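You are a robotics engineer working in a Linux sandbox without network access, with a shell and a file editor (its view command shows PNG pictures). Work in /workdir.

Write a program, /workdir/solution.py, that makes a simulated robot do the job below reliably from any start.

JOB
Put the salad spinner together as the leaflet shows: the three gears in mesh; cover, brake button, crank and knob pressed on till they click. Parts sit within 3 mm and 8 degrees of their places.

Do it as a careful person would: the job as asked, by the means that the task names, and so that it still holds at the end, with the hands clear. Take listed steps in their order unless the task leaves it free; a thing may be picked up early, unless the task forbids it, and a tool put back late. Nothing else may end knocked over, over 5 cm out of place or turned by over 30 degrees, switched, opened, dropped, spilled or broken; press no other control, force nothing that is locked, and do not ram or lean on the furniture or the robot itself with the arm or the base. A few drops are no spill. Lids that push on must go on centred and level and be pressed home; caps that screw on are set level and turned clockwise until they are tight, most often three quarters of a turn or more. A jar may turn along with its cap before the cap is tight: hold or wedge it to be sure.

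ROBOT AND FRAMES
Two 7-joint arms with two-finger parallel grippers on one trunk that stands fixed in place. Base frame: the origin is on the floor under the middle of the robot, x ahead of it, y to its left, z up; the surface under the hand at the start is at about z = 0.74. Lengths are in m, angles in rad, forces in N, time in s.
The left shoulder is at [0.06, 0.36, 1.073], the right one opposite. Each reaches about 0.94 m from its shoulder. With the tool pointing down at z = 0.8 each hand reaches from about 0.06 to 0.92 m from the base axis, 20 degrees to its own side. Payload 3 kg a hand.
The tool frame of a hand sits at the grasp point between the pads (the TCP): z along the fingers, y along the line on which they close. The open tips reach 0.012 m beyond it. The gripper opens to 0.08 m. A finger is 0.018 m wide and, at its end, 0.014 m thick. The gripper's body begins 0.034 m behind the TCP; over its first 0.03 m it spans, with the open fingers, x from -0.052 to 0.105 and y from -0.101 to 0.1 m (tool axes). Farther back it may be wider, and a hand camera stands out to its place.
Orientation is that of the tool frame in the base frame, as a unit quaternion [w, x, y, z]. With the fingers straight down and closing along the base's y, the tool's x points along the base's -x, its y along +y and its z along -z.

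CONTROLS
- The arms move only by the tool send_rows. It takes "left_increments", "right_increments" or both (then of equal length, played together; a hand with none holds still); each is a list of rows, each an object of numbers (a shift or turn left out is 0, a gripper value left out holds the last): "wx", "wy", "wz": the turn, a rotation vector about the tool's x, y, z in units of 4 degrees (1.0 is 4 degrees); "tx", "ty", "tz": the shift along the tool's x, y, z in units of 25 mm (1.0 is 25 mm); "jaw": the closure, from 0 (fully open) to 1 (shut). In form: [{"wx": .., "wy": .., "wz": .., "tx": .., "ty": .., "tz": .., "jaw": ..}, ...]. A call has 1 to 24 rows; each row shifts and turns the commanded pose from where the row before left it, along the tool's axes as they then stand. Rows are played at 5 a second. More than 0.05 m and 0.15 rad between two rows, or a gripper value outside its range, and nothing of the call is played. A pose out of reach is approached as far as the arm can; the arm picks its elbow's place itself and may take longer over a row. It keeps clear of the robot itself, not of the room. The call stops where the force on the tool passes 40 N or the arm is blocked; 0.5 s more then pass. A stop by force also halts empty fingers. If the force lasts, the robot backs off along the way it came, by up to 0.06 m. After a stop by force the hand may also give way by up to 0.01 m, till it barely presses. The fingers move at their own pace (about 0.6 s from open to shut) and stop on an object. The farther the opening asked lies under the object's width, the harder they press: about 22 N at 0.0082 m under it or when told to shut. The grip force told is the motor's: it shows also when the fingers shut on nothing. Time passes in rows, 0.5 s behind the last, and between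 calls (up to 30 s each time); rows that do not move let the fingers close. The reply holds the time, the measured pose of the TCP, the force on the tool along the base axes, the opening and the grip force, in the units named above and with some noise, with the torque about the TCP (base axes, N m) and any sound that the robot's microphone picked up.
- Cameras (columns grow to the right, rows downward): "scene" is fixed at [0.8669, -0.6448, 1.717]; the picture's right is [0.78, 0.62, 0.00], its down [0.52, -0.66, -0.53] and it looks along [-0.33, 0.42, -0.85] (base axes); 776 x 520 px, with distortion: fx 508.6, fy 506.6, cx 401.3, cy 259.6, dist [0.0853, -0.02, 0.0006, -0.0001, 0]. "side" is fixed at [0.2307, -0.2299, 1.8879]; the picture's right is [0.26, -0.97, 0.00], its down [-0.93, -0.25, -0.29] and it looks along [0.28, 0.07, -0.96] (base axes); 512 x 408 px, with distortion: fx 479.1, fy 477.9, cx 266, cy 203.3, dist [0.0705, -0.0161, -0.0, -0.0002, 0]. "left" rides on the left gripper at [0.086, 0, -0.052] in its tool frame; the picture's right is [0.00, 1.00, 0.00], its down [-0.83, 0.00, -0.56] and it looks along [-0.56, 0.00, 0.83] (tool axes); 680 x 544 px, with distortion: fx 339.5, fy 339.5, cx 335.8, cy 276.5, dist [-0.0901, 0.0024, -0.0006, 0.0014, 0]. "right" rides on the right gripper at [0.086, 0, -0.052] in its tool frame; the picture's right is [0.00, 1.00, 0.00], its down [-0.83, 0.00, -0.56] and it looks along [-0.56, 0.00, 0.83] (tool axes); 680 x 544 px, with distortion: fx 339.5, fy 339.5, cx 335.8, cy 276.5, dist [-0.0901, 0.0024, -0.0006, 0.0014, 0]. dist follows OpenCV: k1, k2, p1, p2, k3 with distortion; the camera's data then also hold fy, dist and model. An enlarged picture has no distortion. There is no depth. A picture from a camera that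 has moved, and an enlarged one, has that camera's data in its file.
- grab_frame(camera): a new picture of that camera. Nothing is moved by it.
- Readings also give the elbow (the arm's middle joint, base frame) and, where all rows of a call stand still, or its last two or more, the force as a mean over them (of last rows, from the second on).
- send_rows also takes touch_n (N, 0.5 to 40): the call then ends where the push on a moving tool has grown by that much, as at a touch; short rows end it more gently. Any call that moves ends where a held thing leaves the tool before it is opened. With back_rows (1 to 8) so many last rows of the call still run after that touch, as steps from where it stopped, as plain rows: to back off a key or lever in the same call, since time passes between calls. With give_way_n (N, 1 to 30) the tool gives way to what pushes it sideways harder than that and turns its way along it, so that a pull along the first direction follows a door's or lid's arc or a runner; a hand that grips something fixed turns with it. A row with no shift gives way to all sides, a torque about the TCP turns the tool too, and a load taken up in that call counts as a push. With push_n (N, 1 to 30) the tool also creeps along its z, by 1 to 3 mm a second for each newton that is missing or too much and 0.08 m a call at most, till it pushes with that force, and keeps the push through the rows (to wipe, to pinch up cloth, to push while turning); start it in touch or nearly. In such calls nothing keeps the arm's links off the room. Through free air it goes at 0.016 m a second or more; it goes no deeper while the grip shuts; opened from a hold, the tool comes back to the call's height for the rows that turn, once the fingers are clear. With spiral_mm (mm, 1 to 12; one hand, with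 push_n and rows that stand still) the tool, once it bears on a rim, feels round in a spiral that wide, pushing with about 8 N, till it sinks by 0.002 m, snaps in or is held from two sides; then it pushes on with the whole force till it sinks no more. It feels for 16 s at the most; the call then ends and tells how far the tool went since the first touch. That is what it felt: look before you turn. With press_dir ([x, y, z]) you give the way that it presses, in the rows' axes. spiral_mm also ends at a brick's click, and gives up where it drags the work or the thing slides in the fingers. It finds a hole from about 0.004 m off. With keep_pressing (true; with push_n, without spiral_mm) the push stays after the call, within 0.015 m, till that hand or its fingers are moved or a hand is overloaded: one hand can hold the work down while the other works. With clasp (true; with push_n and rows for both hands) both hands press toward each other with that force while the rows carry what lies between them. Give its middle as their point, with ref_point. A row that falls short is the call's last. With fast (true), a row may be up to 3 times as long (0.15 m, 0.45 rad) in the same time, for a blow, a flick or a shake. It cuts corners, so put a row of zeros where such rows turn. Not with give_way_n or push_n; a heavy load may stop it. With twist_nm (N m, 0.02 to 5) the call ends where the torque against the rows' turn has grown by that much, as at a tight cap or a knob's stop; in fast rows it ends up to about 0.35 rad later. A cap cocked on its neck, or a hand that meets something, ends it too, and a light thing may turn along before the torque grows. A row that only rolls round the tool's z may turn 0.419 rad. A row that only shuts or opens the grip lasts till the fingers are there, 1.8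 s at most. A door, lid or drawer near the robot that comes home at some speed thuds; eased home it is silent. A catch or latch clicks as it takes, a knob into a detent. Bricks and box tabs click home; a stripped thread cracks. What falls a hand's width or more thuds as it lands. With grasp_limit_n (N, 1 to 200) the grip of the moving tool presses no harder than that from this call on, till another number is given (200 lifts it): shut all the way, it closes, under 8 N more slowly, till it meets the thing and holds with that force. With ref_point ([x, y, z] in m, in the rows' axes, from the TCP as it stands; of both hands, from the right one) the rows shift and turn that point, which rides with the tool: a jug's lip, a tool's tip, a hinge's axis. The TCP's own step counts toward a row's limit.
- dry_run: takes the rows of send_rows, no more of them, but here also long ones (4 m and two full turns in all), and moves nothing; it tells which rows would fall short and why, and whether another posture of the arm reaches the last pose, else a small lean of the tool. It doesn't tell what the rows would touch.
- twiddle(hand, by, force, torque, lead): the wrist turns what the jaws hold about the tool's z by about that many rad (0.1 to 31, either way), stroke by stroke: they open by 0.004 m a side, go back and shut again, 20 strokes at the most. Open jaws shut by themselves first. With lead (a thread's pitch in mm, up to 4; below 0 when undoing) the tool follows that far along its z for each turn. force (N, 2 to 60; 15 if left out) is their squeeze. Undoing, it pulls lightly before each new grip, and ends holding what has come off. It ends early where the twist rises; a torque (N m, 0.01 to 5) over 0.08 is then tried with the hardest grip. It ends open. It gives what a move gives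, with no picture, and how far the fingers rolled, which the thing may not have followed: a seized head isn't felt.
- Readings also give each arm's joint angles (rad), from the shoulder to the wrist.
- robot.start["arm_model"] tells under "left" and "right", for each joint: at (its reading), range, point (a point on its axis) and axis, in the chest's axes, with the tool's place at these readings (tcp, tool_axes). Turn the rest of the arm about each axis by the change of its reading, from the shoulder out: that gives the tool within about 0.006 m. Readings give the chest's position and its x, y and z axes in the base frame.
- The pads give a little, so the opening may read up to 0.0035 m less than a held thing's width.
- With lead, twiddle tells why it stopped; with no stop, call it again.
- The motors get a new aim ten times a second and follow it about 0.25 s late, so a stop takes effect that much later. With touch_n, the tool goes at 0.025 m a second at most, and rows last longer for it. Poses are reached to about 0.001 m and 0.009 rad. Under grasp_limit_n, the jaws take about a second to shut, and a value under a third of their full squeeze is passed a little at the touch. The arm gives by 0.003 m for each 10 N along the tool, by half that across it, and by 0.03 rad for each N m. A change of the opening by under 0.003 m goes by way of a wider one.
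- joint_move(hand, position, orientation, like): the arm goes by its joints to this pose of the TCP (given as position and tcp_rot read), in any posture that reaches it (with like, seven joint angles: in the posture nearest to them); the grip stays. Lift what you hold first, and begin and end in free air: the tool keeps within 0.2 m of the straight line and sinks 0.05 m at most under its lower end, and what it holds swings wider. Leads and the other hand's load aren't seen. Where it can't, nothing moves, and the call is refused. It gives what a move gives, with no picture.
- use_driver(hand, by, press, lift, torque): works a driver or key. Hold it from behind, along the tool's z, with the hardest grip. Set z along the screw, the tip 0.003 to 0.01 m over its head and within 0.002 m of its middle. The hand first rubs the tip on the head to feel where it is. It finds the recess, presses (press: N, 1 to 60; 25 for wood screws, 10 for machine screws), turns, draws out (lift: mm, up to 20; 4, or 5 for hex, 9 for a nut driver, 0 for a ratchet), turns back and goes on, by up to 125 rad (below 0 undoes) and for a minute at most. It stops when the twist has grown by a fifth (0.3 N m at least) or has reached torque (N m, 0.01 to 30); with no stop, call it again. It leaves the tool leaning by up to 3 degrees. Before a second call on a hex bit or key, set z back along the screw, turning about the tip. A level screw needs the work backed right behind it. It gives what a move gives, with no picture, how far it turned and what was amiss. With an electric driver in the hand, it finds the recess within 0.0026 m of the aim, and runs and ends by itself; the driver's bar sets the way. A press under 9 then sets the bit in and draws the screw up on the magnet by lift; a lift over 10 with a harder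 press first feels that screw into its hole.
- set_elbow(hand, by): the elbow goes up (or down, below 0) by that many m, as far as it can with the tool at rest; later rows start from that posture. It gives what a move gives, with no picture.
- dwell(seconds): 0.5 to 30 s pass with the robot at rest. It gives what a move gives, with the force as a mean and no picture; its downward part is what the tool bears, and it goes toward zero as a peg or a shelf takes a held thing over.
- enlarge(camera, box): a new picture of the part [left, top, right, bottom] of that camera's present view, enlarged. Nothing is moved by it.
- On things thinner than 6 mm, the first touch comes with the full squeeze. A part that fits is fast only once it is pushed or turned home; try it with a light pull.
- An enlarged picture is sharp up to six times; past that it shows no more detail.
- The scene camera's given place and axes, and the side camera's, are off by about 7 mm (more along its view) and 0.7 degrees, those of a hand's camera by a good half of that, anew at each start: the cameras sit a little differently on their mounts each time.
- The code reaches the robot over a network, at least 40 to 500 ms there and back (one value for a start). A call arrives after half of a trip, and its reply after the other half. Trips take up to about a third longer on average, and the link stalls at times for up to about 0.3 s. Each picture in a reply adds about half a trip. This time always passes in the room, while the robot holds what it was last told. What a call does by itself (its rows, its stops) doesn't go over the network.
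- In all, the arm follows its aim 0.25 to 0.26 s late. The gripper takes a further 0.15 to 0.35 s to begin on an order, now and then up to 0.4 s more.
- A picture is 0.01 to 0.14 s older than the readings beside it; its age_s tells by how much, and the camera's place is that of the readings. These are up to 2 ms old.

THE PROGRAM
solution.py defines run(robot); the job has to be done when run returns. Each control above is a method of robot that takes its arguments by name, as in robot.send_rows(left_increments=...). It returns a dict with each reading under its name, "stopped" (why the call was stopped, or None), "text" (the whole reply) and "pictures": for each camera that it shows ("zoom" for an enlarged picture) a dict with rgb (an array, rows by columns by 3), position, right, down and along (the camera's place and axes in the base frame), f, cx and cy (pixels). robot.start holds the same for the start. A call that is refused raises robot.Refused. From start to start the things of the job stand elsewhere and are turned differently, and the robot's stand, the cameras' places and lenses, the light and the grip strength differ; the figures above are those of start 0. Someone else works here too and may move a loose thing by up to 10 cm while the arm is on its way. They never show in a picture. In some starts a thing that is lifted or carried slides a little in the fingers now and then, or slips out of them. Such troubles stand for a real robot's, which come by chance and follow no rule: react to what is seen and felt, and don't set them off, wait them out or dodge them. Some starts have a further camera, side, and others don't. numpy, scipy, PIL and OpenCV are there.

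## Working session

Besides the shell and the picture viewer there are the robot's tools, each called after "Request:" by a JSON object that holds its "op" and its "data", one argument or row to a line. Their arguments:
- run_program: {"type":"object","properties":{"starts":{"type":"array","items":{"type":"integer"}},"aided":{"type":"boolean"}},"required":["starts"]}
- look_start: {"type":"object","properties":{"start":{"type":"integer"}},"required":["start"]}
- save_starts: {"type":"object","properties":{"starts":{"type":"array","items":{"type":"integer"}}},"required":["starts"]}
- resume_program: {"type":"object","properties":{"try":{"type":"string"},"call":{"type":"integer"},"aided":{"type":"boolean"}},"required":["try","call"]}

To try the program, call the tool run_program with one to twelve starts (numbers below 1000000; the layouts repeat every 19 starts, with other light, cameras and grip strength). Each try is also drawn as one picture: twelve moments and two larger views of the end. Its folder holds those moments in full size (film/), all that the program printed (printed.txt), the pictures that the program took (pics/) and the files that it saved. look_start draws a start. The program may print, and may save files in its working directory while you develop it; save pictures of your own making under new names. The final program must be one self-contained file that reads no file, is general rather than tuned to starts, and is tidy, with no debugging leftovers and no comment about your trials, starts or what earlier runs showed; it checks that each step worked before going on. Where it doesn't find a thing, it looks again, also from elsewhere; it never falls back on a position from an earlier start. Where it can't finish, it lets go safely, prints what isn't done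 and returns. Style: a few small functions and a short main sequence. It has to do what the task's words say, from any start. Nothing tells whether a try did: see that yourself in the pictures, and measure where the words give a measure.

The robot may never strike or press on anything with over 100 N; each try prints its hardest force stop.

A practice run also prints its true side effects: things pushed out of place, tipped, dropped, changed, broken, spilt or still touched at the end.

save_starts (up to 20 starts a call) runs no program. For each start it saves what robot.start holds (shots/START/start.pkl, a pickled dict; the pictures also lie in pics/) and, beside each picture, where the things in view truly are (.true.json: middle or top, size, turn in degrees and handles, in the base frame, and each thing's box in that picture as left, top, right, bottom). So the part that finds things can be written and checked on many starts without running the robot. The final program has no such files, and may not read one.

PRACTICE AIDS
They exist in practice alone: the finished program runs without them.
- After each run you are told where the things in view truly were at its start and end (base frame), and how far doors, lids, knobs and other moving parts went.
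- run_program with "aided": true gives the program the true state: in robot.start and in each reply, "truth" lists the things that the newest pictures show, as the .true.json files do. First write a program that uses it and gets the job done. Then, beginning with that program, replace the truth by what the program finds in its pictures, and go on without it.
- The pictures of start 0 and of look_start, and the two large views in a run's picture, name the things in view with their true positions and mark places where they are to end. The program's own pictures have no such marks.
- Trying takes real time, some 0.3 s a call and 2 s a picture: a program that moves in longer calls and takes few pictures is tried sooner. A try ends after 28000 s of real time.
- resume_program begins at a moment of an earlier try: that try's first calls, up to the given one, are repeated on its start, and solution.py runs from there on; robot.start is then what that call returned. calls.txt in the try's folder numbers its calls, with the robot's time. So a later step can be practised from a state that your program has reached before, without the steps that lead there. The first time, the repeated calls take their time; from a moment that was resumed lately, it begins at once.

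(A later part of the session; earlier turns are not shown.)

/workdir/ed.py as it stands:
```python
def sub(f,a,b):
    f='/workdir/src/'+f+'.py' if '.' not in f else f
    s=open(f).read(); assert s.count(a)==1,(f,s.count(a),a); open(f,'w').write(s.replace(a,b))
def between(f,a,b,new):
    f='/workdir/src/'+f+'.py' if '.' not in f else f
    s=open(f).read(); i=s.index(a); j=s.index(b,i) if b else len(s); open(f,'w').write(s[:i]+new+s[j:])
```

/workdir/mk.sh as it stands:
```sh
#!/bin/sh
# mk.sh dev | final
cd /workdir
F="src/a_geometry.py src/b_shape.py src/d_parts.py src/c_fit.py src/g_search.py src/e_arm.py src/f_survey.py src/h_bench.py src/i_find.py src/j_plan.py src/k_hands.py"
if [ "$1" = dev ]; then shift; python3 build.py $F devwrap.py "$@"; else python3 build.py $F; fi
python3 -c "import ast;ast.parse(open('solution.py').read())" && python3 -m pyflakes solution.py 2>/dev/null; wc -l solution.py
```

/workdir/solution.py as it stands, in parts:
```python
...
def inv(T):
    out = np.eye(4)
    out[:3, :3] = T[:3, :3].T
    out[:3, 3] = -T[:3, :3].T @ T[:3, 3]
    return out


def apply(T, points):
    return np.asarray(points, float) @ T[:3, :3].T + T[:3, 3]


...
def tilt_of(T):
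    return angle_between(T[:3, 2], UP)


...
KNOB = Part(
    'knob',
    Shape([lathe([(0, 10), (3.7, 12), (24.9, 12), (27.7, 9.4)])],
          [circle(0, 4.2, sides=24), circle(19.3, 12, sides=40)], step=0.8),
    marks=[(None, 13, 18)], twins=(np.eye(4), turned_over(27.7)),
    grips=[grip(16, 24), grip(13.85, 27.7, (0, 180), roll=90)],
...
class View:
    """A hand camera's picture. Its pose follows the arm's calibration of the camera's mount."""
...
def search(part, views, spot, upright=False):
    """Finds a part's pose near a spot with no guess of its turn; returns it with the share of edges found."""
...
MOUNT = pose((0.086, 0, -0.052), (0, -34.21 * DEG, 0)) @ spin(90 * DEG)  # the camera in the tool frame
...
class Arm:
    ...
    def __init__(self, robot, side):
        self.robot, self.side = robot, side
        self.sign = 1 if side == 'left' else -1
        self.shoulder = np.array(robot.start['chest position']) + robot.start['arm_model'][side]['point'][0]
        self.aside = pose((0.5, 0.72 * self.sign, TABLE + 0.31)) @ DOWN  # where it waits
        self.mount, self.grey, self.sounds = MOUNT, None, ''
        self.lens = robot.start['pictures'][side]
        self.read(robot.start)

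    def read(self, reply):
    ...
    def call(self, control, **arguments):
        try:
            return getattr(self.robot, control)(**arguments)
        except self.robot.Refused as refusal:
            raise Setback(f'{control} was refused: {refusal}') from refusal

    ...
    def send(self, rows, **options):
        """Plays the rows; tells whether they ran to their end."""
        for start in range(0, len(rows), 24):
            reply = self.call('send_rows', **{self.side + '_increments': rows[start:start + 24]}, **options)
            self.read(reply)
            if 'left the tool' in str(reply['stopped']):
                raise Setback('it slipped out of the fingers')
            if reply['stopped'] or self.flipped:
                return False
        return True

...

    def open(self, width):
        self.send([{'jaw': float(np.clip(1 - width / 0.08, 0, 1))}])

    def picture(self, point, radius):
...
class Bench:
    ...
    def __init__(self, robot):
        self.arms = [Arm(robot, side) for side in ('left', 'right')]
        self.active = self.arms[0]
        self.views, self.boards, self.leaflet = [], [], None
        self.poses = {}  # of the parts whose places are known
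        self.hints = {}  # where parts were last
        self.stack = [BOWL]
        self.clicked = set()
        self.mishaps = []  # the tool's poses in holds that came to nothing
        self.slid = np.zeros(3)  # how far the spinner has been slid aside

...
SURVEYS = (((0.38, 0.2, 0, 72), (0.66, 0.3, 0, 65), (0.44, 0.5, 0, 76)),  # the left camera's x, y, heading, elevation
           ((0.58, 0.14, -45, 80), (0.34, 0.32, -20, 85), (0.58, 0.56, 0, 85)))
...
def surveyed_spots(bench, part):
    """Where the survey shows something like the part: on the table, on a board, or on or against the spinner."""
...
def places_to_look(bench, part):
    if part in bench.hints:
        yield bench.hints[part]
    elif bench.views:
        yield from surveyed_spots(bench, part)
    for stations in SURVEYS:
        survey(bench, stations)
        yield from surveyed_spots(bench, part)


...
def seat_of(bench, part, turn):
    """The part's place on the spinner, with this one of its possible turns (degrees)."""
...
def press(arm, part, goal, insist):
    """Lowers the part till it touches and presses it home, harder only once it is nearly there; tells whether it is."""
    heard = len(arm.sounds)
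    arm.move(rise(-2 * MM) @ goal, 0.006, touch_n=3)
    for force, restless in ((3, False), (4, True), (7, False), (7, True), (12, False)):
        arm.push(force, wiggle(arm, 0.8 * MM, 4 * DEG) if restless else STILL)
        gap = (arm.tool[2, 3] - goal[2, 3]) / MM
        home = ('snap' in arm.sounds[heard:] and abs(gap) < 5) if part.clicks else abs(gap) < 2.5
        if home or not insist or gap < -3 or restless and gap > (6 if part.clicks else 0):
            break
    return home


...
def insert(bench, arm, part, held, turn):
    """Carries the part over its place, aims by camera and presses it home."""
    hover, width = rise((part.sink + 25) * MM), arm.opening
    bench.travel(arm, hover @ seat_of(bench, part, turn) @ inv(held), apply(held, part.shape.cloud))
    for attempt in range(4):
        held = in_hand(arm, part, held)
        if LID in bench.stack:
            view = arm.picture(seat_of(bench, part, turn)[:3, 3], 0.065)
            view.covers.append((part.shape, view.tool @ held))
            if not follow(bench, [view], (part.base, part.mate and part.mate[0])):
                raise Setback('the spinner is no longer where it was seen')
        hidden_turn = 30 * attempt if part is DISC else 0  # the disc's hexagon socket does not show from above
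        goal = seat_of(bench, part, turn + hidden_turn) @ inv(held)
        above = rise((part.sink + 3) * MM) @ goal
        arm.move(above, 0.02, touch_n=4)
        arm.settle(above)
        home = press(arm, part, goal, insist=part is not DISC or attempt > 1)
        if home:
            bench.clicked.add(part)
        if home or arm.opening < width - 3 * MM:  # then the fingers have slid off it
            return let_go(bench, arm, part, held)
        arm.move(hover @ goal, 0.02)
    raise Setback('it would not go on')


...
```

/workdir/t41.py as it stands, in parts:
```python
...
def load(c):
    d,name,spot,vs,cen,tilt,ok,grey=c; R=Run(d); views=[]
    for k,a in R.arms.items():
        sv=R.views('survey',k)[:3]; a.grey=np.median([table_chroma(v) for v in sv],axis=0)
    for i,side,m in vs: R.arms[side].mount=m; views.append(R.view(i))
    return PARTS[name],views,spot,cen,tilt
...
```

```bash
cd /workdir && python3 - <<'E'
from ed import *
sub('e_arm',"self.mount, self.grey, self.sounds = MOUNT, None, ''","self.mount, self.grey, self.sounds, self.shut = MOUNT, None, '', False")
sub('e_arm',"""            if reply['stopped'] or self.flipped:
""","""            if reply['stopped'] and self.shut and reply[self.side + '_finger_force'] < 5:  # a stop may halt the fingers
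                self.read(self.call('send_rows', **{self.side + '_increments': [{'jaw': 1}]}))
            if reply['stopped'] or self.flipped:
""")
sub('e_arm',"""    def open(self, width):
""","""    def open(self, width):
        self.shut = width == 0
""")
sub('h_bench',"        self.clicked = set()\n","        self.pressed, self.clicked = set(), set()\n")
sub('i_find',"""        yield from surveyed_spots(bench, part)
    for stations in SURVEYS:""","""        yield from surveyed_spots(bench, part)
    if part.clicks and part in bench.pressed:  # it may have caught and stayed behind
        yield apply(seat_of(bench, part, 0), part.shape.middle)
    for stations in SURVEYS:""")
sub('k_hands',"""        home = press(arm, part, goal, insist""","""        bench.pressed.add(part)
        home = press(arm, part, goal, insist""")
sub('k_hands',"""('snap' in arm.sounds[heard:] and abs(gap) < 5)""","""('snap' in arm.sounds[heard:] and gap < 5)""")
E
./mk.sh final; awk 'length>120' solution.py; cat > /tmp/tk.py <<'E'
import sys,json,types,numpy as np,cv2,time
sys.path.insert(0,'/workdir')
import solution as S
d='/workdir/runs/036_start1048/pics/'
def view(n):
    j=json.load(open(d+f'{n}_zoom.json')); j['rgb']=cv2.imread(d+f'{n}_zoom.png')[...,::-1]
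    C=np.eye(4); C[:3,:3]=np.column_stack([j[k] for k in('right','down','along')]); C[:3,3]=j['position']
    arm=types.SimpleNamespace(tool=C@S.inv(S.MOUNT),opening=0.08,mount=S.MOUNT)
    return S.View(j,arm)
for pair in ((515,519),(477,480)):
    t=time.time()
    T,f=S.search(S.KNOB,[view(n) for n in pair],np.array([0.548,-0.049,0.892]))
    print(pair,S.apply(T,S.KNOB.shape.middle).round(4),round(S.tilt_of(T)/S.DEG,1),round(f,3),round(time.time()-t,1))
E
python3 /tmp/tk.py
```

```text
1630 solution.py
(515, 519) [ 0.5527 -0.0481  0.8987] 5.8 0.426 8.4
(477, 480) [ 0.534  -0.0105  0.8703] 136.6 0.237 8.5
```

```bash
cd /workdir && cp solution.py v/sol_run38.py; rm -rf v/src_run38; cp -r src v/src_run38; diff v/sol_run36.py solution.py
```

```text
633c633
<         self.mount, self.grey, self.sounds = MOUNT, None, ''
---
>         self.mount, self.grey, self.sounds, self.shut = MOUNT, None, '', False
696a697,698
>             if reply['stopped'] and self.shut and reply[self.side + '_finger_force'] < 5:  # a stop may halt the fingers
>                 self.read(self.call('send_rows', **{self.side + '_increments': [{'jaw': 1}]}))
736a739
>         self.shut = width == 0
896c899
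<         self.clicked = set()
---
>         self.pressed, self.clicked = set(), set()
1040a1044,1045
>     if part.clicks and part in bench.pressed:  # it may have caught and stayed behind
>         yield apply(seat_of(bench, part, 0), part.shape.middle)
1420c1425
<         home = ('snap' in arm.sounds[heard:] and abs(gap) < 5) if part.clicks else abs(gap) < 2.5
---
>         home = ('snap' in arm.sounds[heard:] and gap < 5) if part.clicks else abs(gap) < 2.5
1464a1470
>         bench.pressed.add(part)
```

Request:
{"op": "run_program", "data": {
  "starts": [1050,1051,1052,1053,1054,1055,1056,1057,1058,1059,1060,1061]
}}

```text
start 1050: the program ran to its end; ended at 970 s after 497 calls; force stops 0; side effects: none; picture: runs/038_start1050/film.png
truly, at the start (base frame, m): spinner bowl middle [0.618, -0.102, 0.784], turned 6.0 degrees; spinner basket middle [0.7, 0.288, 0.786], turned 66.0 degrees; drive disc middle [0.634, 0.091, 0.775], turned -90.0 degrees; spinner lid middle [0.615, -0.311, 0.768], turned -91.0 degrees; small gear middle [0.425, 0.224, 0.744], turned -15.0 degrees; idler gear middle [0.488, 0.069, 0.757], turned 66.0 degrees; large gear middle [0.396, 0.035, 0.76], turned 135.0 degrees; gear cover middle [0.478, -0.572, 0.768], turned 117.0 degrees; brake button middle [0.741, -0.441, 0.751], turned 6.0 degrees; spinner crank middle [0.399, -0.401, 0.753], turned 97.0 degrees; spinner knob middle [0.491, -0.26, 0.766], turned 120.0 degrees; prep board middle [0.573, -0.389, 0.746], turned -91.0 degrees; prep board middle [0.584, 0.181, 0.746], turned -90.0 degrees; spinner leaflet middle [0.848, -0.179, 0.873], turned -96.0 degrees
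truly, at the end (base frame, m): spinner bowl middle [0.618, -0.102, 0.784], turned 6.0 degrees; spinner basket middle [0.618, -0.103, 0.782], turned 60.0 degrees; drive disc middle [0.618, -0.102, 0.829], turned -59.0 degrees; spinner lid middle [0.619, -0.102, 0.838], turned -56.0 degrees; small gear middle [0.618, -0.102, 0.847], turned -59.0 degrees; idler gear middle [0.644, -0.104, 0.847], turned 64.0 degrees; large gear middle [0.644, -0.139, 0.863], turned 120.0 degrees; gear cover middle [0.634, -0.125, 0.851], turned -56.0 degrees; brake button middle [0.589, -0.057, 0.843], turned 39.0 degrees; spinner crank middle [0.635, -0.123, 0.884], turned 120.0 degrees; spinner knob middle [0.626, -0.106, 0.892], turned 120.0 degrees
The salad spinner is put together.

start 1051: the program ran to its end; ended at 901 s after 478 calls; force stops 0; side effects: none; picture: runs/038_start1051/film.png
truly, at the start (base frame, m): spinner bowl middle [0.631, -0.043, 0.784], turned -90.0 degrees; spinner basket middle [0.682, 0.319, 0.786], turned -90.0 degrees; drive disc middle [0.684, 0.141, 0.775], turned -90.0 degrees; spinner lid middle [0.679, -0.245, 0.768], turned -91.0 degrees; small gear middle [0.757, 0.466, 0.744], turned 58.0 degrees; idler gear middle [0.493, -0.024, 0.745], turned -154.0 degrees; large gear middle [0.504, 0.255, 0.772], turned -28.0 degrees; gear cover middle [0.639, -0.482, 0.771], turned -120.0 degrees; brake button middle [0.738, -0.377, 0.763], turned -39.0 degrees; spinner crank middle [0.448, -0.258, 0.753], turned 107.0 degrees; spinner knob middle [0.556, -0.169, 0.766], turned -89.0 degrees; prep board middle [0.634, 0.231, 0.746], turned -90.0 degrees; prep board middle [0.635, -0.322, 0.746], turned -91.0 degrees
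truly, at the end (base frame, m): spinner bowl middle [0.63, -0.043, 0.784], turned -90.0 degrees; spinner basket middle [0.631, -0.042, 0.782], turned -89.0 degrees; drive disc middle [0.631, -0.042, 0.829], turned -35.0 degrees; spinner lid middle [0.631, -0.042, 0.838], turned -122.0 degrees; small gear middle [0.63, -0.042, 0.847], turned 55.0 degrees; idler gear middle [0.639, -0.066, 0.847], turned -89.0 degrees; large gear middle [0.607, -0.081, 0.863], turned -33.0 degrees; gear cover middle [0.616, -0.066, 0.851], turned -122.0 degrees; brake button middle [0.66, 0.003, 0.843], turned -39.0 degrees; spinner crank middle [0.617, -0.065, 0.884], turned 56.0 degrees; spinner knob middle [0.628, -0.049, 0.892], turned -97.0 degrees
The salad spinner is put together.

start 1052: the program ran to its end; ended at 879 s after 474 calls; force stops 0; side effects: none; picture: runs/038_start1052/film.png
truly, at the start (base frame, m): spinner bowl middle [0.595, -0.037, 0.784], turned -84.0 degrees; spinner basket middle [0.622, 0.355, 0.786], turned 158.0 degrees; drive disc middle [0.638, 0.155, 0.775], turned -90.0 degrees; spinner lid middle [0.618, -0.243, 0.768], turned -90.0 degrees; small gear middle [0.398, 0.277, 0.744], turned -169.0 degrees; idler gear middle [0.413, 0.173, 0.745], turned 43.0 degrees; large gear middle [0.447, -0.052, 0.76], turned 23.0 degrees; gear cover middle [0.547, -0.516, 0.766], turned -177.0 degrees; brake button middle [0.395, -0.234, 0.751], turned 142.0 degrees; spinner crank middle [0.453, -0.356, 0.765], turned -60.0 degrees; spinner knob middle [0.594, -0.412, 0.766], turned -28.0 degrees; prep board middle [0.588, 0.245, 0.746], turned -90.0 degrees; prep board middle [0.576, -0.321, 0.746], turned -90.0 degrees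; spinner leaflet middle [0.895, -0.039, 0.873], turned -76.0 degrees
truly, at the end (base frame, m): spinner bowl middle [0.677, -0.03, 0.784], turned -84.0 degrees; spinner basket middle [0.678, -0.03, 0.782], turned 150.0 degrees; drive disc middle [0.678, -0.03, 0.829], turned -32.0 degrees; spinner lid middle [0.678, -0.03, 0.838], turned -123.0 degrees; small gear middle [0.678, -0.029, 0.847], turned -121.0 degrees; idler gear middle [0.685, -0.054, 0.847], turned -5.0 degrees; large gear middle [0.653, -0.068, 0.863], turned 58.0 degrees; gear cover middle [0.662, -0.053, 0.851], turned -123.0 degrees; brake button middle [0.707, 0.015, 0.843], turned 141.0 degrees; spinner crank middle [0.663, -0.053, 0.884], turned 58.0 degrees; spinner knob middle [0.673, -0.036, 0.892], turned -34.0 degrees
The salad spinner is put together.

start 1053: the program ran to its end; ended at 1092 s after 538 calls; force stops 0; side effects: none; picture: runs/038_start1053/film.png
truly, at the start (base frame, m): spinner bowl middle [0.68, -0.045, 0.784], turned -90.0 degrees; spinner basket middle [0.777, 0.325, 0.786], turned 88.0 degrees; drive disc middle [0.747, 0.14, 0.775], turned -170.0 degrees; spinner lid middle [0.726, -0.243, 0.768], turned -90.0 degrees; small gear middle [0.561, 0.265, 0.756], turned 70.0 degrees; idler gear middle [0.547, -0.098, 0.745], turned 97.0 degrees; large gear middle [0.568, 0.41, 0.769], turned 168.0 degrees; gear cover middle [0.812, -0.475, 0.768], turned 102.0 degrees; brake button middle [0.501, -0.271, 0.751], turned -88.0 degrees; spinner crank middle [0.54, -0.263, 0.753], turned -82.0 degrees; spinner knob middle [0.66, -0.395, 0.766], turned 127.0 degrees; prep board middle [0.684, 0.231, 0.746], turned -90.0 degrees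; prep board middle [0.684, -0.321, 0.746], turned -90.0 degrees
truly, at the end (base frame, m): spinner bowl middle [0.68, -0.046, 0.784], turned -90.0 degrees; spinner basket middle [0.68, -0.046, 0.782], turned 91.0 degrees; drive disc middle [0.68, -0.046, 0.829], turned -150.0 degrees; spinner lid middle [0.681, -0.046, 0.838], turned -61.0 degrees; small gear middle [0.68, -0.046, 0.847], turned 127.0 degrees; idler gear middle [0.705, -0.051, 0.847], turned 77.0 degrees; large gear middle [0.703, -0.085, 0.863], turned -159.0 degrees; gear cover middle [0.694, -0.071, 0.851], turned -61.0 degrees; brake button middle [0.655, 0.001, 0.843], turned -62.0 degrees; spinner crank middle [0.696, -0.069, 0.884], turned 115.0 degrees; spinner knob middle [0.688, -0.051, 0.892], turned 120.0 degrees
lid: it is no longer where it was seen
The salad spinner is put together.

start 1054: the program ran to its end; ended at 993 s after 483 calls; force stops 0; side effects: none; picture: runs/038_start1054/film.png
truly, at the start (base frame, m): spinner bowl middle [0.72, -0.15, 0.784], turned 2.0 degrees; spinner basket middle [0.828, 0.236, 0.784], turned -151.0 degrees; drive disc middle [0.763, 0.049, 0.775], turned 90.0 degrees; spinner lid middle [0.726, -0.343, 0.768], turned -90.0 degrees; small gear middle [0.671, 0.267, 0.756], turned 176.0 degrees; idler gear middle [0.511, 0.136, 0.745], turned -60.0 degrees; large gear middle [0.527, 0.004, 0.766], turned -89.0 degrees; gear cover middle [0.768, -0.615, 0.767], turned -78.0 degrees; brake button middle [0.633, -0.623, 0.751], turned -26.0 degrees; spinner crank middle [0.515, -0.336, 0.753], turned 161.0 degrees; spinner knob middle [0.506, -0.253, 0.754], turned 125.0 degrees; prep board middle [0.684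, -0.421, 0.746], turned -90.0 degrees
truly, at the end (base frame, m): spinner bowl middle [0.72, -0.151, 0.784], turned 2.0 degrees; spinner basket middle [0.72, -0.151, 0.782], turned 176.0 degrees; drive disc middle [0.72, -0.15, 0.829], turned 118.0 degrees; spinner lid middle [0.72, -0.15, 0.838], turned -60.0 degrees; small gear middle [0.72, -0.15, 0.847], turned 115.0 degrees; idler gear middle [0.745, -0.154, 0.847], turned -48.0 degrees; large gear middle [0.743, -0.189, 0.863], turned -69.0 degrees; gear cover middle [0.734, -0.174, 0.851], turned -60.0 degrees; brake button middle [0.693, -0.103, 0.843], turned 4.0 degrees; spinner crank middle [0.737, -0.171, 0.884], turned 111.0 degrees; spinner knob middle [0.73, -0.153, 0.892], turned 121.0 degrees
The salad spinner is put together.

start 1055: the program ran to its end; ended at 1187 s after 577 calls; force stops 0; side effects: none; picture: runs/038_start1055/film.png
truly, at the start (base frame, m): spinner bowl middle [0.641, 0.002, 0.784], turned -93.0 degrees; spinner basket middle [0.722, 0.464, 0.784], turned -90.0 degrees; drive disc middle [0.623, 0.189, 0.775], turned 88.0 degrees; spinner lid middle [0.679, -0.254, 0.768], turned -89.0 degrees; small gear middle [0.497, 0.123, 0.752], turned -70.0 degrees; idler gear middle [0.447, 0.242, 0.745], turned 144.0 degrees; large gear middle [0.478, 0.378, 0.766], turned -170.0 degrees; gear cover middle [0.678, -0.473, 0.766], turned -10.0 degrees; brake button middle [0.459, -0.046, 0.751], turned 92.0 degrees; spinner crank middle [0.514, -0.471, 0.753], turned 86.0 degrees; spinner knob middle [0.468, -0.37, 0.752], turned -89.0 degrees; prep board middle [0.634, 0.281, 0.746], turned -90.0 degrees; prep board middle [0.634, -0.271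, 0.746], turned -90.0 degrees; spinner leaflet middle [0.924, -0.043, 0.873], turned -100.0 degrees
truly, at the end (base frame, m): spinner bowl middle [0.641, 0.002, 0.784], turned -93.0 degrees; spinner basket middle [0.641, 0.002, 0.782], turned -87.0 degrees; drive disc middle [0.641, 0.002, 0.829], turned 161.0 degrees; spinner lid middle [0.642, 0.003, 0.838], turned -120.0 degrees; small gear middle [0.641, 0.003, 0.847], turned -105.0 degrees; idler gear middle [0.65, -0.02, 0.847], turned 137.0 degrees; large gear middle [0.619, -0.036, 0.863], turned 157.0 degrees; gear cover middle [0.628, -0.021, 0.851], turned -120.0 degrees; brake button middle [0.669, 0.05, 0.843], turned 88.0 degrees; spinner crank middle [0.626, -0.019, 0.884], turned 67.0 degrees; spinner knob middle [0.634, -0.001, 0.892], turned -94.0 degrees
disc: it slipped out of the fingers
crank: it slipped out of the fingers
The salad spinner is put together.

start 1056: the program ran to its end; ended at 835 s after 474 calls; force stops 0; side effects: none; picture: runs/038_start1056/film.png
truly, at the start (base frame, m): spinner bowl middle [0.689, -0.045, 0.784], turned -90.0 degrees; spinner basket middle [0.809, 0.36, 0.786], turned 42.0 degrees; drive disc middle [0.728, 0.142, 0.775], turned 11.0 degrees; spinner lid middle [0.726, -0.243, 0.768], turned -90.0 degrees; small gear middle [0.583, 0.279, 0.756], turned 54.0 degrees; idler gear middle [0.547, 0.139, 0.751], turned -108.0 degrees; large gear middle [0.596, 0.435, 0.76], turned -28.0 degrees; gear cover middle [0.702, -0.431, 0.771], turned -81.0 degrees; brake button middle [0.472, -0.192, 0.75], turned 80.0 degrees; spinner crank middle [0.534, -0.27, 0.76], turned 166.0 degrees; spinner knob middle [0.53,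 -0.47, 0.754], turned -118.0 degrees; prep board middle [0.695, 0.237, 0.746], turned -93.0 degrees; prep board middle [0.684, -0.321, 0.746], turned -90.0 degrees
truly, at the end (base frame, m): spinner bowl middle [0.688, -0.044, 0.784], turned -89.0 degrees; spinner basket middle [0.688, -0.044, 0.782], turned 33.0 degrees; drive disc middle [0.688, -0.044, 0.829], turned 33.0 degrees; spinner lid middle [0.688, -0.043, 0.838], turned -58.0 degrees; small gear middle [0.688, -0.044, 0.847], turned 123.0 degrees; idler gear middle [0.712, -0.046, 0.847], turned -120.0 degrees; large gear middle [0.712, -0.082, 0.863], turned -56.0 degrees; gear cover middle [0.703, -0.067, 0.851], turned -58.0 degrees; brake button middle [0.659, 0.002, 0.843], turned 158.0 degrees; spinner crank middle [0.701, -0.067, 0.884], turned 124.0 degrees; spinner knob middle [0.69, -0.051, 0.892], turned -117.0 degrees
The salad spinner is put together.

start 1057: the program ran to its end; ended at 832 s after 463 calls; force stops 0; side effects: none; picture: runs/038_start1057/film.png
truly, at the start (base frame, m): spinner bowl middle [0.486, -0.033, 0.784], turned -85.0 degrees; spinner basket middle [0.422, 0.481, 0.78], turned 31.0 degrees; drive disc middle [0.505, 0.249, 0.775], turned -104.0 degrees; spinner lid middle [0.521, -0.244, 0.768], turned -89.0 degrees; small gear middle [0.696, 0.267, 0.744], turned -86.0 degrees; idler gear middle [0.294, 0.182, 0.745], turned 50.0 degrees; large gear middle [0.334, -0.074, 0.76], turned 67.0 degrees; gear cover middle [0.558, -0.464, 0.771], turned -134.0 degrees; brake button middle [0.365, -0.306, 0.763], turned 36.0 degrees; spinner crank middle [0.302, -0.195, 0.753], turned -146.0 degrees; spinner knob middle [0.362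, -0.476, 0.766], turned -90.0 degrees; spinner leaflet middle [0.763, -0.004, 0.873], turned -98.0 degrees; prep board middle [0.48, -0.322, 0.746], turned -89.0 degrees; prep board middle [0.472, 0.263, 0.746], turned -92.0 degrees
truly, at the end (base frame, m): spinner bowl middle [0.487, -0.032, 0.784], turned -87.0 degrees; spinner basket middle [0.487, -0.032, 0.782], turned 29.0 degrees; drive disc middle [0.487, -0.032, 0.829], turned -93.0 degrees; spinner lid middle [0.488, -0.032, 0.838], turned -90.0 degrees; small gear middle [0.487, -0.032, 0.847], turned -92.0 degrees; idler gear middle [0.507, -0.048, 0.847], turned 31.0 degrees; large gear middle [0.488, -0.077, 0.863], turned 87.0 degrees; gear cover middle [0.488, -0.06, 0.851], turned -91.0 degrees; brake button middle [0.488, 0.022, 0.843], turned 36.0 degrees; spinner crank middle [0.489, -0.059, 0.884], turned 87.0 degrees; spinner knob middle [0.491, -0.04, 0.892], turned -98.0 degrees
The salad spinner is put together.

start 1058: the program ran to its end; ended at 1004 s after 531 calls; force stops 0; side effects: none; picture: runs/038_start1058/film.png
truly, at the start (base frame, m): spinner bowl middle [0.677, -0.005, 0.784], turned -96.0 degrees; spinner basket middle [0.824, 0.376, 0.786], turned -11.0 degrees; drive disc middle [0.654, 0.2, 0.775], turned -178.0 degrees; spinner lid middle [0.719, -0.235, 0.768], turned 103.0 degrees; small gear middle [0.501, 0.328, 0.744], turned 156.0 degrees; idler gear middle [0.691, 0.441, 0.757], turned -71.0 degrees; large gear middle [0.572, 0.428, 0.772], turned 123.0 degrees; gear cover middle [0.583, -0.5, 0.766], turned -43.0 degrees; brake button middle [0.529, 0.11, 0.751], turned 70.0 degrees; spinner crank middle [0.502, 0.053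, 0.753], turned 77.0 degrees; spinner knob middle [0.802, -0.378, 0.766], turned -17.0 degrees; prep board middle [0.674, -0.287, 0.746], turned -91.0 degrees; prep board middle [0.7, 0.277, 0.746], turned -88.0 degrees
truly, at the end (base frame, m): spinner bowl middle [0.677, -0.006, 0.784], turned -95.0 degrees; spinner basket middle [0.677, -0.006, 0.782], turned 1.0 degrees; drive disc middle [0.677, -0.006, 0.829], turned 178.0 degrees; spinner lid middle [0.677, -0.006, 0.838], turned -91.0 degrees; small gear middle [0.677, -0.006, 0.847], turned 89.0 degrees; idler gear middle [0.695, -0.022, 0.847], turned -61.0 degrees; large gear middle [0.676, -0.051, 0.863], turned 86.0 degrees; gear cover middle [0.676, -0.034, 0.851], turned -91.0 degrees; brake button middle [0.678, 0.048, 0.843], turned 74.0 degrees; spinner crank middle [0.677, -0.033, 0.884], turned 87.0 degrees; spinner knob middle [0.678, -0.013, 0.892], turned -15.0 degrees
idler gear: it slipped out of the fingers
cover: it slipped out of the fingers
The salad spinner is put together.

start 1059: the program ran to its end; ended at 866 s after 479 calls; force stops 0; side effects: none; picture: runs/038_start1059/film.png
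truly, at the start (base frame, m): spinner bowl middle [0.526, -0.143, 0.784], turned -89.0 degrees; spinner basket middle [0.618, 0.289, 0.786], turned 177.0 degrees; drive disc middle [0.584, 0.041, 0.775], turned -90.0 degrees; spinner lid middle [0.531, -0.344, 0.768], turned -172.0 degrees; small gear middle [0.348, -0.002, 0.744], turned 171.0 degrees; idler gear middle [0.408, -0.015, 0.757], turned -50.0 degrees; large gear middle [0.364, 0.174, 0.76], turned -89.0 degrees; gear cover middle [0.686, -0.516, 0.768], turned -18.0 degrees; brake button middle [0.676, -0.175, 0.751], turned 156.0 degrees; spinner crank middle [0.376, -0.322, 0.759], turned 172.0 degrees; spinner knob middle [0.386, -0.564, 0.754], turned -108.0 degrees; spinner leaflet middle [0.814, -0.065, 0.873], turned -94.0 degrees; prep board middle [0.534, 0.131, 0.746], turned -90.0 degrees; prep board middle [0.534, -0.421, 0.746], turned -90.0 degrees
truly, at the end (base frame, m): spinner bowl middle [0.526, -0.143, 0.784], turned -89.0 degrees; spinner basket middle [0.526, -0.143, 0.782], turned 179.0 degrees; drive disc middle [0.526, -0.144, 0.829], turned -120.0 degrees; spinner lid middle [0.526, -0.144, 0.838], turned -119.0 degrees; small gear middle [0.526, -0.143, 0.847], turned -120.0 degrees; idler gear middle [0.535, -0.167, 0.847], turned -57.0 degrees; large gear middle [0.505, -0.184, 0.863], turned -122.0 degrees; gear cover middle [0.512, -0.169, 0.851], turned -119.0 degrees; brake button middle [0.552, -0.097, 0.843], turned -172.0 degrees; spinner crank middle [0.514, -0.169, 0.884], turned 58.0 degrees; spinner knob middle [0.525, -0.152, 0.892], turned -106.0 degrees; prep board middle [0.534, -0.421, 0.746], turned -90.0 degrees
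The salad spinner is put together.

start 1060: the program ran to its end; ended at 828 s after 461 calls; force stops 0; side effects: none; picture: runs/038_start1060/film.png
truly, at the start (base frame, m): spinner bowl middle [0.583, -0.148, 0.784], turned -87.0 degrees; spinner basket middle [0.655, 0.275, 0.786], turned 17.0 degrees; drive disc middle [0.634, 0.041, 0.775], turned -90.0 degrees; spinner lid middle [0.626, -0.343, 0.768], turned -90.0 degrees; small gear middle [0.404, 0.136, 0.744], turned 74.0 degrees; idler gear middle [0.48, 0.242, 0.757], turned 51.0 degrees; large gear middle [0.41, -0.135, 0.76], turned -97.0 degrees; gear cover middle [0.496, -0.621, 0.767], turned -94.0 degrees; brake button middle [0.427, -0.457, 0.751], turned -31.0 degrees; spinner crank middle [0.441, -0.295, 0.761], turned -172.0 degrees; spinner knob middle [0.511, -0.474, 0.766], turned 12.0 degrees; prep board middle [0.584, 0.131, 0.746], turned -90.0 degrees; prep board middle [0.584, -0.421, 0.746], turned -90.0 degrees
truly, at the end (base frame, m): spinner bowl middle [0.583, -0.148, 0.784], turned -88.0 degrees; spinner basket middle [0.583, -0.148, 0.782], turned 30.0 degrees; drive disc middle [0.583, -0.148, 0.829], turned -92.0 degrees; spinner lid middle [0.583, -0.148, 0.838], turned -89.0 degrees; small gear middle [0.583, -0.148, 0.847], turned 87.0 degrees; idler gear middle [0.602, -0.163, 0.847], turned 35.0 degrees; large gear middle [0.584, -0.193, 0.862], turned -90.0 degrees; gear cover middle [0.584, -0.176, 0.851], turned -88.0 degrees; brake button middle [0.582, -0.094, 0.843], turned 33.0 degrees; spinner crank middle [0.584, -0.175, 0.884], turned 90.0 degrees; spinner knob middle [0.584, -0.156, 0.892], turned 17.0 degrees; prep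 board middle [0.584, -0.421, 0.746], turned -90.0 degrees
The salad spinner is put together.

start 1061: the program ran to its end; ended at 887 s after 473 calls; force stops 0; side effects: none; picture: runs/038_start1061/film.png
truly, at the start (base frame, m): spinner bowl middle [0.687, 0.058, 0.784], turned -90.0 degrees; spinner basket middle [0.553, 0.237, 0.786], turned 179.0 degrees; drive disc middle [0.726, 0.254, 0.775], turned -87.0 degrees; spinner lid middle [0.727, -0.148, 0.768], turned -94.0 degrees; small gear middle [0.677, 0.45, 0.756], turned 165.0 degrees; idler gear middle [0.659, 0.395, 0.757], turned 17.0 degrees; large gear middle [0.552, 0.026, 0.76], turned -54.0 degrees; gear cover middle [0.554, -0.175, 0.771], turned 63.0 degrees; brake button middle [0.506, -0.369, 0.751], turned 176.0 degrees; spinner crank middle [0.832, -0.351, 0.753], turned 134.0 degrees; spinner knob middle [0.642, -0.384, 0.766], turned 127.0 degrees; prep board middle [0.68, -0.223, 0.746], turned -94.0 degrees; prep board middle [0.672, 0.341, 0.746], turned -87.0 degrees
truly, at the end (base frame, m): spinner bowl middle [0.69, 0.056, 0.784], turned -93.0 degrees; spinner basket middle [0.69, 0.057, 0.782], turned 179.0 degrees; drive disc middle [0.69, 0.056, 0.829], turned -62.0 degrees; spinner lid middle [0.69, 0.056, 0.838], turned -63.0 degrees; small gear middle [0.69, 0.056, 0.847], turned 114.0 degrees; idler gear middle [0.714, 0.05, 0.847], turned 2.0 degrees; large gear middle [0.71, 0.016, 0.863], turned -66.0 degrees; gear cover middle [0.702, 0.031, 0.851], turned -63.0 degrees; brake button middle [0.665, 0.104, 0.843], turned -130.0 degrees; spinner crank middle [0.703, 0.032, 0.884], turned 115.0 degrees; spinner knob middle [0.694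, 0.05, 0.892], turned 127.0 degrees
The salad spinner is put together.
```

```bash
cd /workdir && cmp solution.py runs/038_start1061/solution.py && echo same && python3 - <<'E'
import numpy as np, cv2
# lid x,y,turn; small; idler; large; cover (+turn); button; crank turn, large turn; knob
R={1050:((.619,-.102,-56),(.618,-.102),(.644,-.104),(.644,-.139),(.634,-.125,-56),(.589,-.057),120,(.626,-.106)),
1051:((.631,-.042,-122),(.630,-.042),(.639,-.066),(.607,-.081),(.616,-.066,-122),(.660,.003),56,(.628,-.049)),
1052:((.678,-.030,-123),(.678,-.029),(.685,-.054),(.653,-.068),(.662,-.053,-123),(.707,.015),58,(.673,-.036)),
1053:((.681,-.046,-61),(.680,-.046),(.705,-.051),(.703,-.085),(.694,-.071,-61),(.655,.001),115,(.688,-.051)),
1054:((.720,-.150,-60),(.720,-.150),(.745,-.154),(.743,-.189),(.734,-.174,-60),(.693,-.103),111,(.730,-.153)),
1055:((.642,.003,-120),(.641,.003),(.650,-.020),(.619,-.036),(.628,-.021,-120),(.669,.050),67,(.634,-.001)),
1056:((.688,-.043,-58),(.688,-.044),(.712,-.046),(.712,-.082),(.703,-.067,-58),(.659,.002),124,(.690,-.051)),
1057:((.488,-.032,-90),(.487,-.032),(.507,-.048),(.488,-.077),(.488,-.060,-91),(.488,.022),87,(.491,-.040)),
1058:((.677,-.006,-91),(.677,-.006),(.695,-.022),(.676,-.051),(.676,-.034,-91),(.678,.048),87,(.678,-.013)),
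1059:((.526,-.144,-119),(.526,-.143),(.535,-.167),(.505,-.184),(.512,-.169,-119),(.552,-.097),58,(.525,-.152)),
1060:((.583,-.148,-89),(.583,-.148),(.602,-.163),(.584,-.193),(.584,-.176,-88),(.582,-.094),90,(.584,-.156)),
1061:((.690,.056,-63),(.690,.056),(.714,.050),(.710,.016),(.702,.031,-63),(.665,.104),115,(.694,.050))}
rows=[]
for s,(lid,*p,ct,knob) in R.items():
    def loc(q,o,a):
        a=np.radians(a); d=np.subtract(q[:2],o[:2])*1000
        return [d@[np.cos(a),np.sin(a)],d@[-np.sin(a),np.cos(a)]]
    rows.append([loc(q,lid,lid[2]) for q in p]+[loc(knob,p[2],ct)])
rows=np.array(rows); m=np.median(rows,0)
print(m.round(1)); print('largest deviation, mm',np.linalg.norm(rows-m,axis=2).max(0).round(1))
ims=[cv2.imread(f'runs/038_start{s}/film.png')[600:,:640] for s in R]
cv2.imwrite('/tmp/e.png',np.vstack([np.hstack([cv2.resize(i,(480,300)) for i in ims[k:k+4]]) for k in (0,4,8)]))
E
grep -n "#" solution.py | grep -i "trial\|start [0-9]\|run \|debug\|earlier" ; grep -c "print(" solution.py
```

```text
same
[[  0.   -0.5]
 [ 15.9  18.9]
 [ 45.1   0. ]
 [ 28.   -0.1]
 [-54.   -0. ]
 [ 37.7  -0. ]]
largest deviation, mm [0.9 0.8 1.  0.8 0.9 1.2]
4
```

View /tmp/e.png

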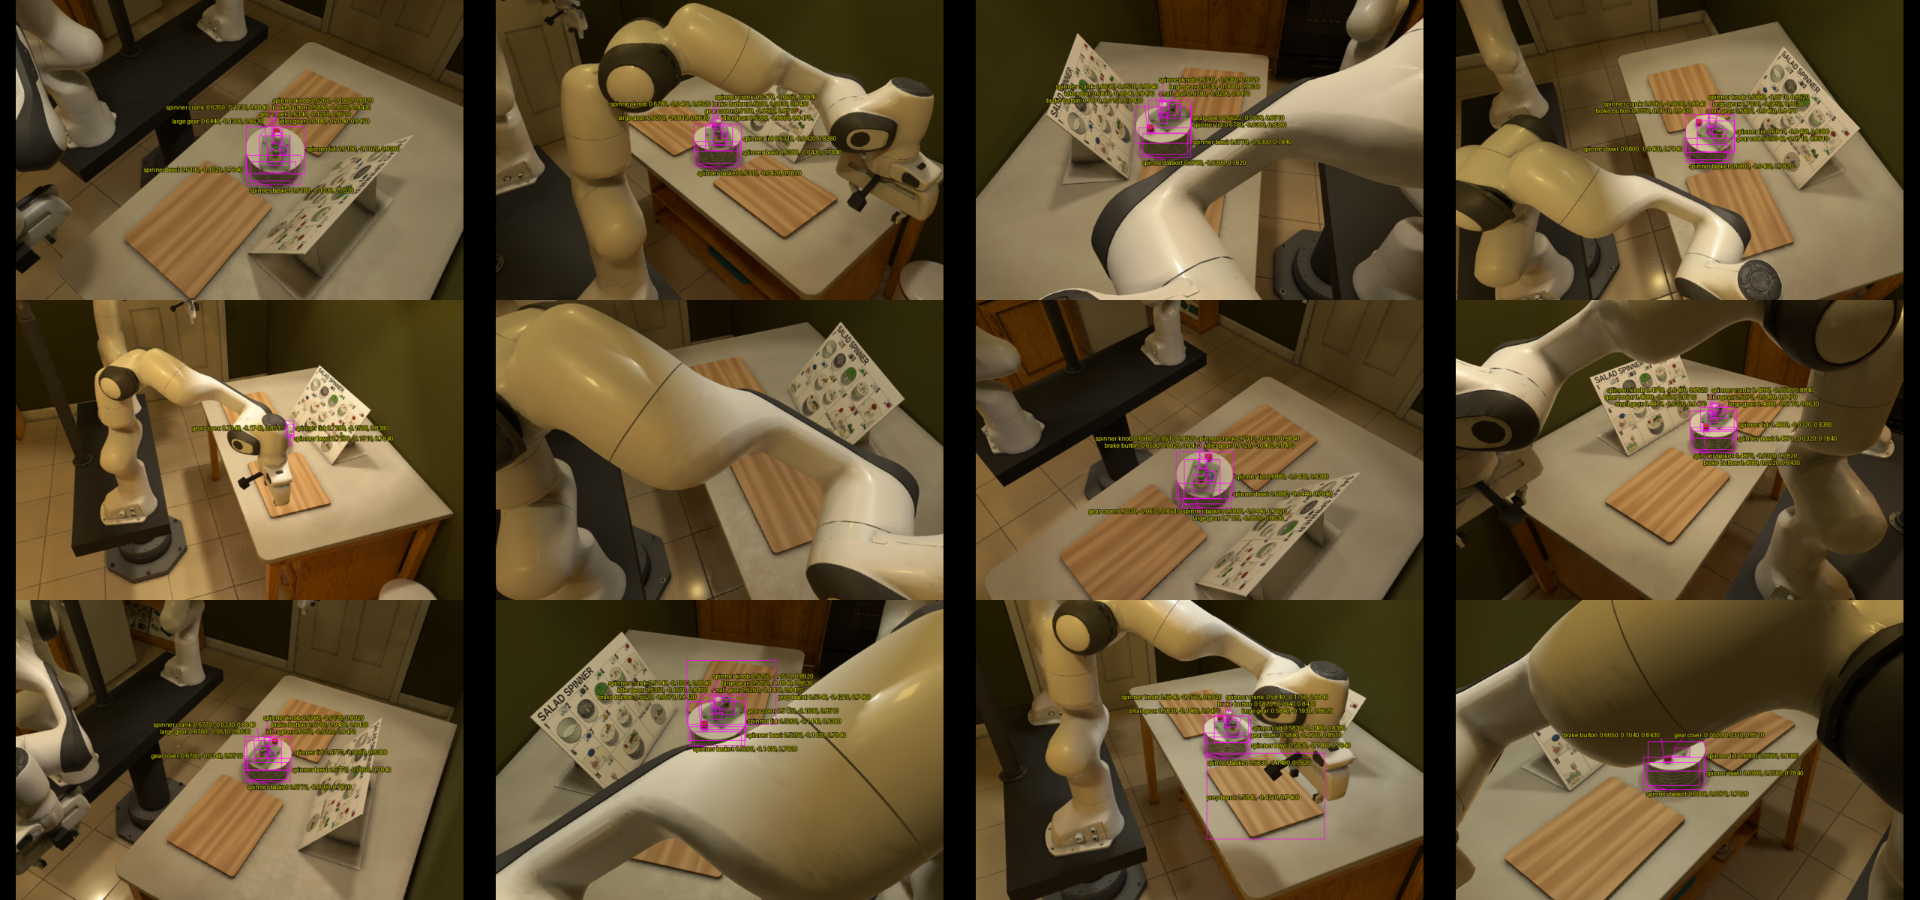

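View /workdir/runs/038_start1052/film.png

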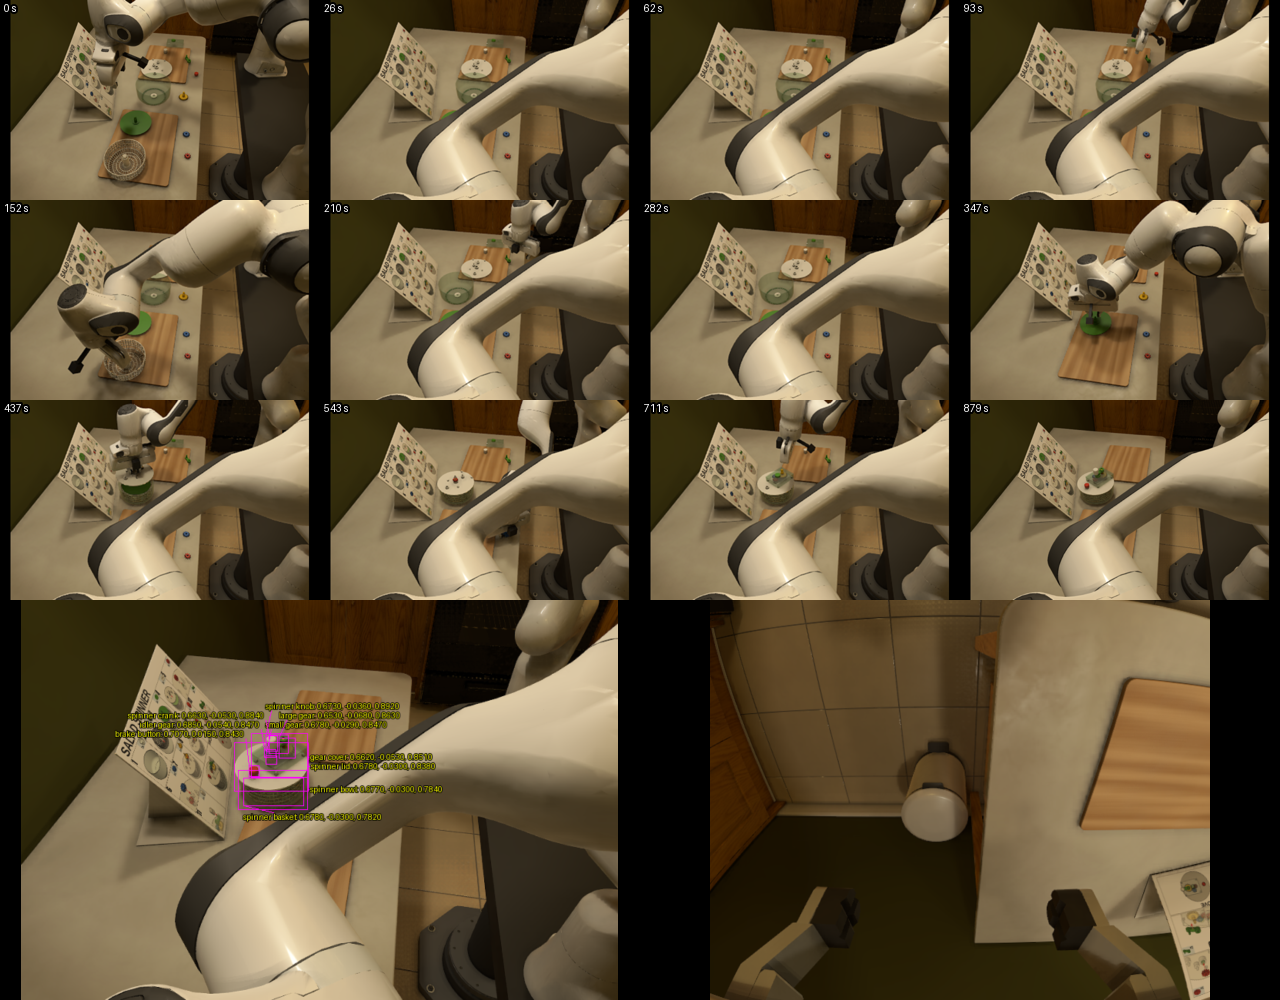

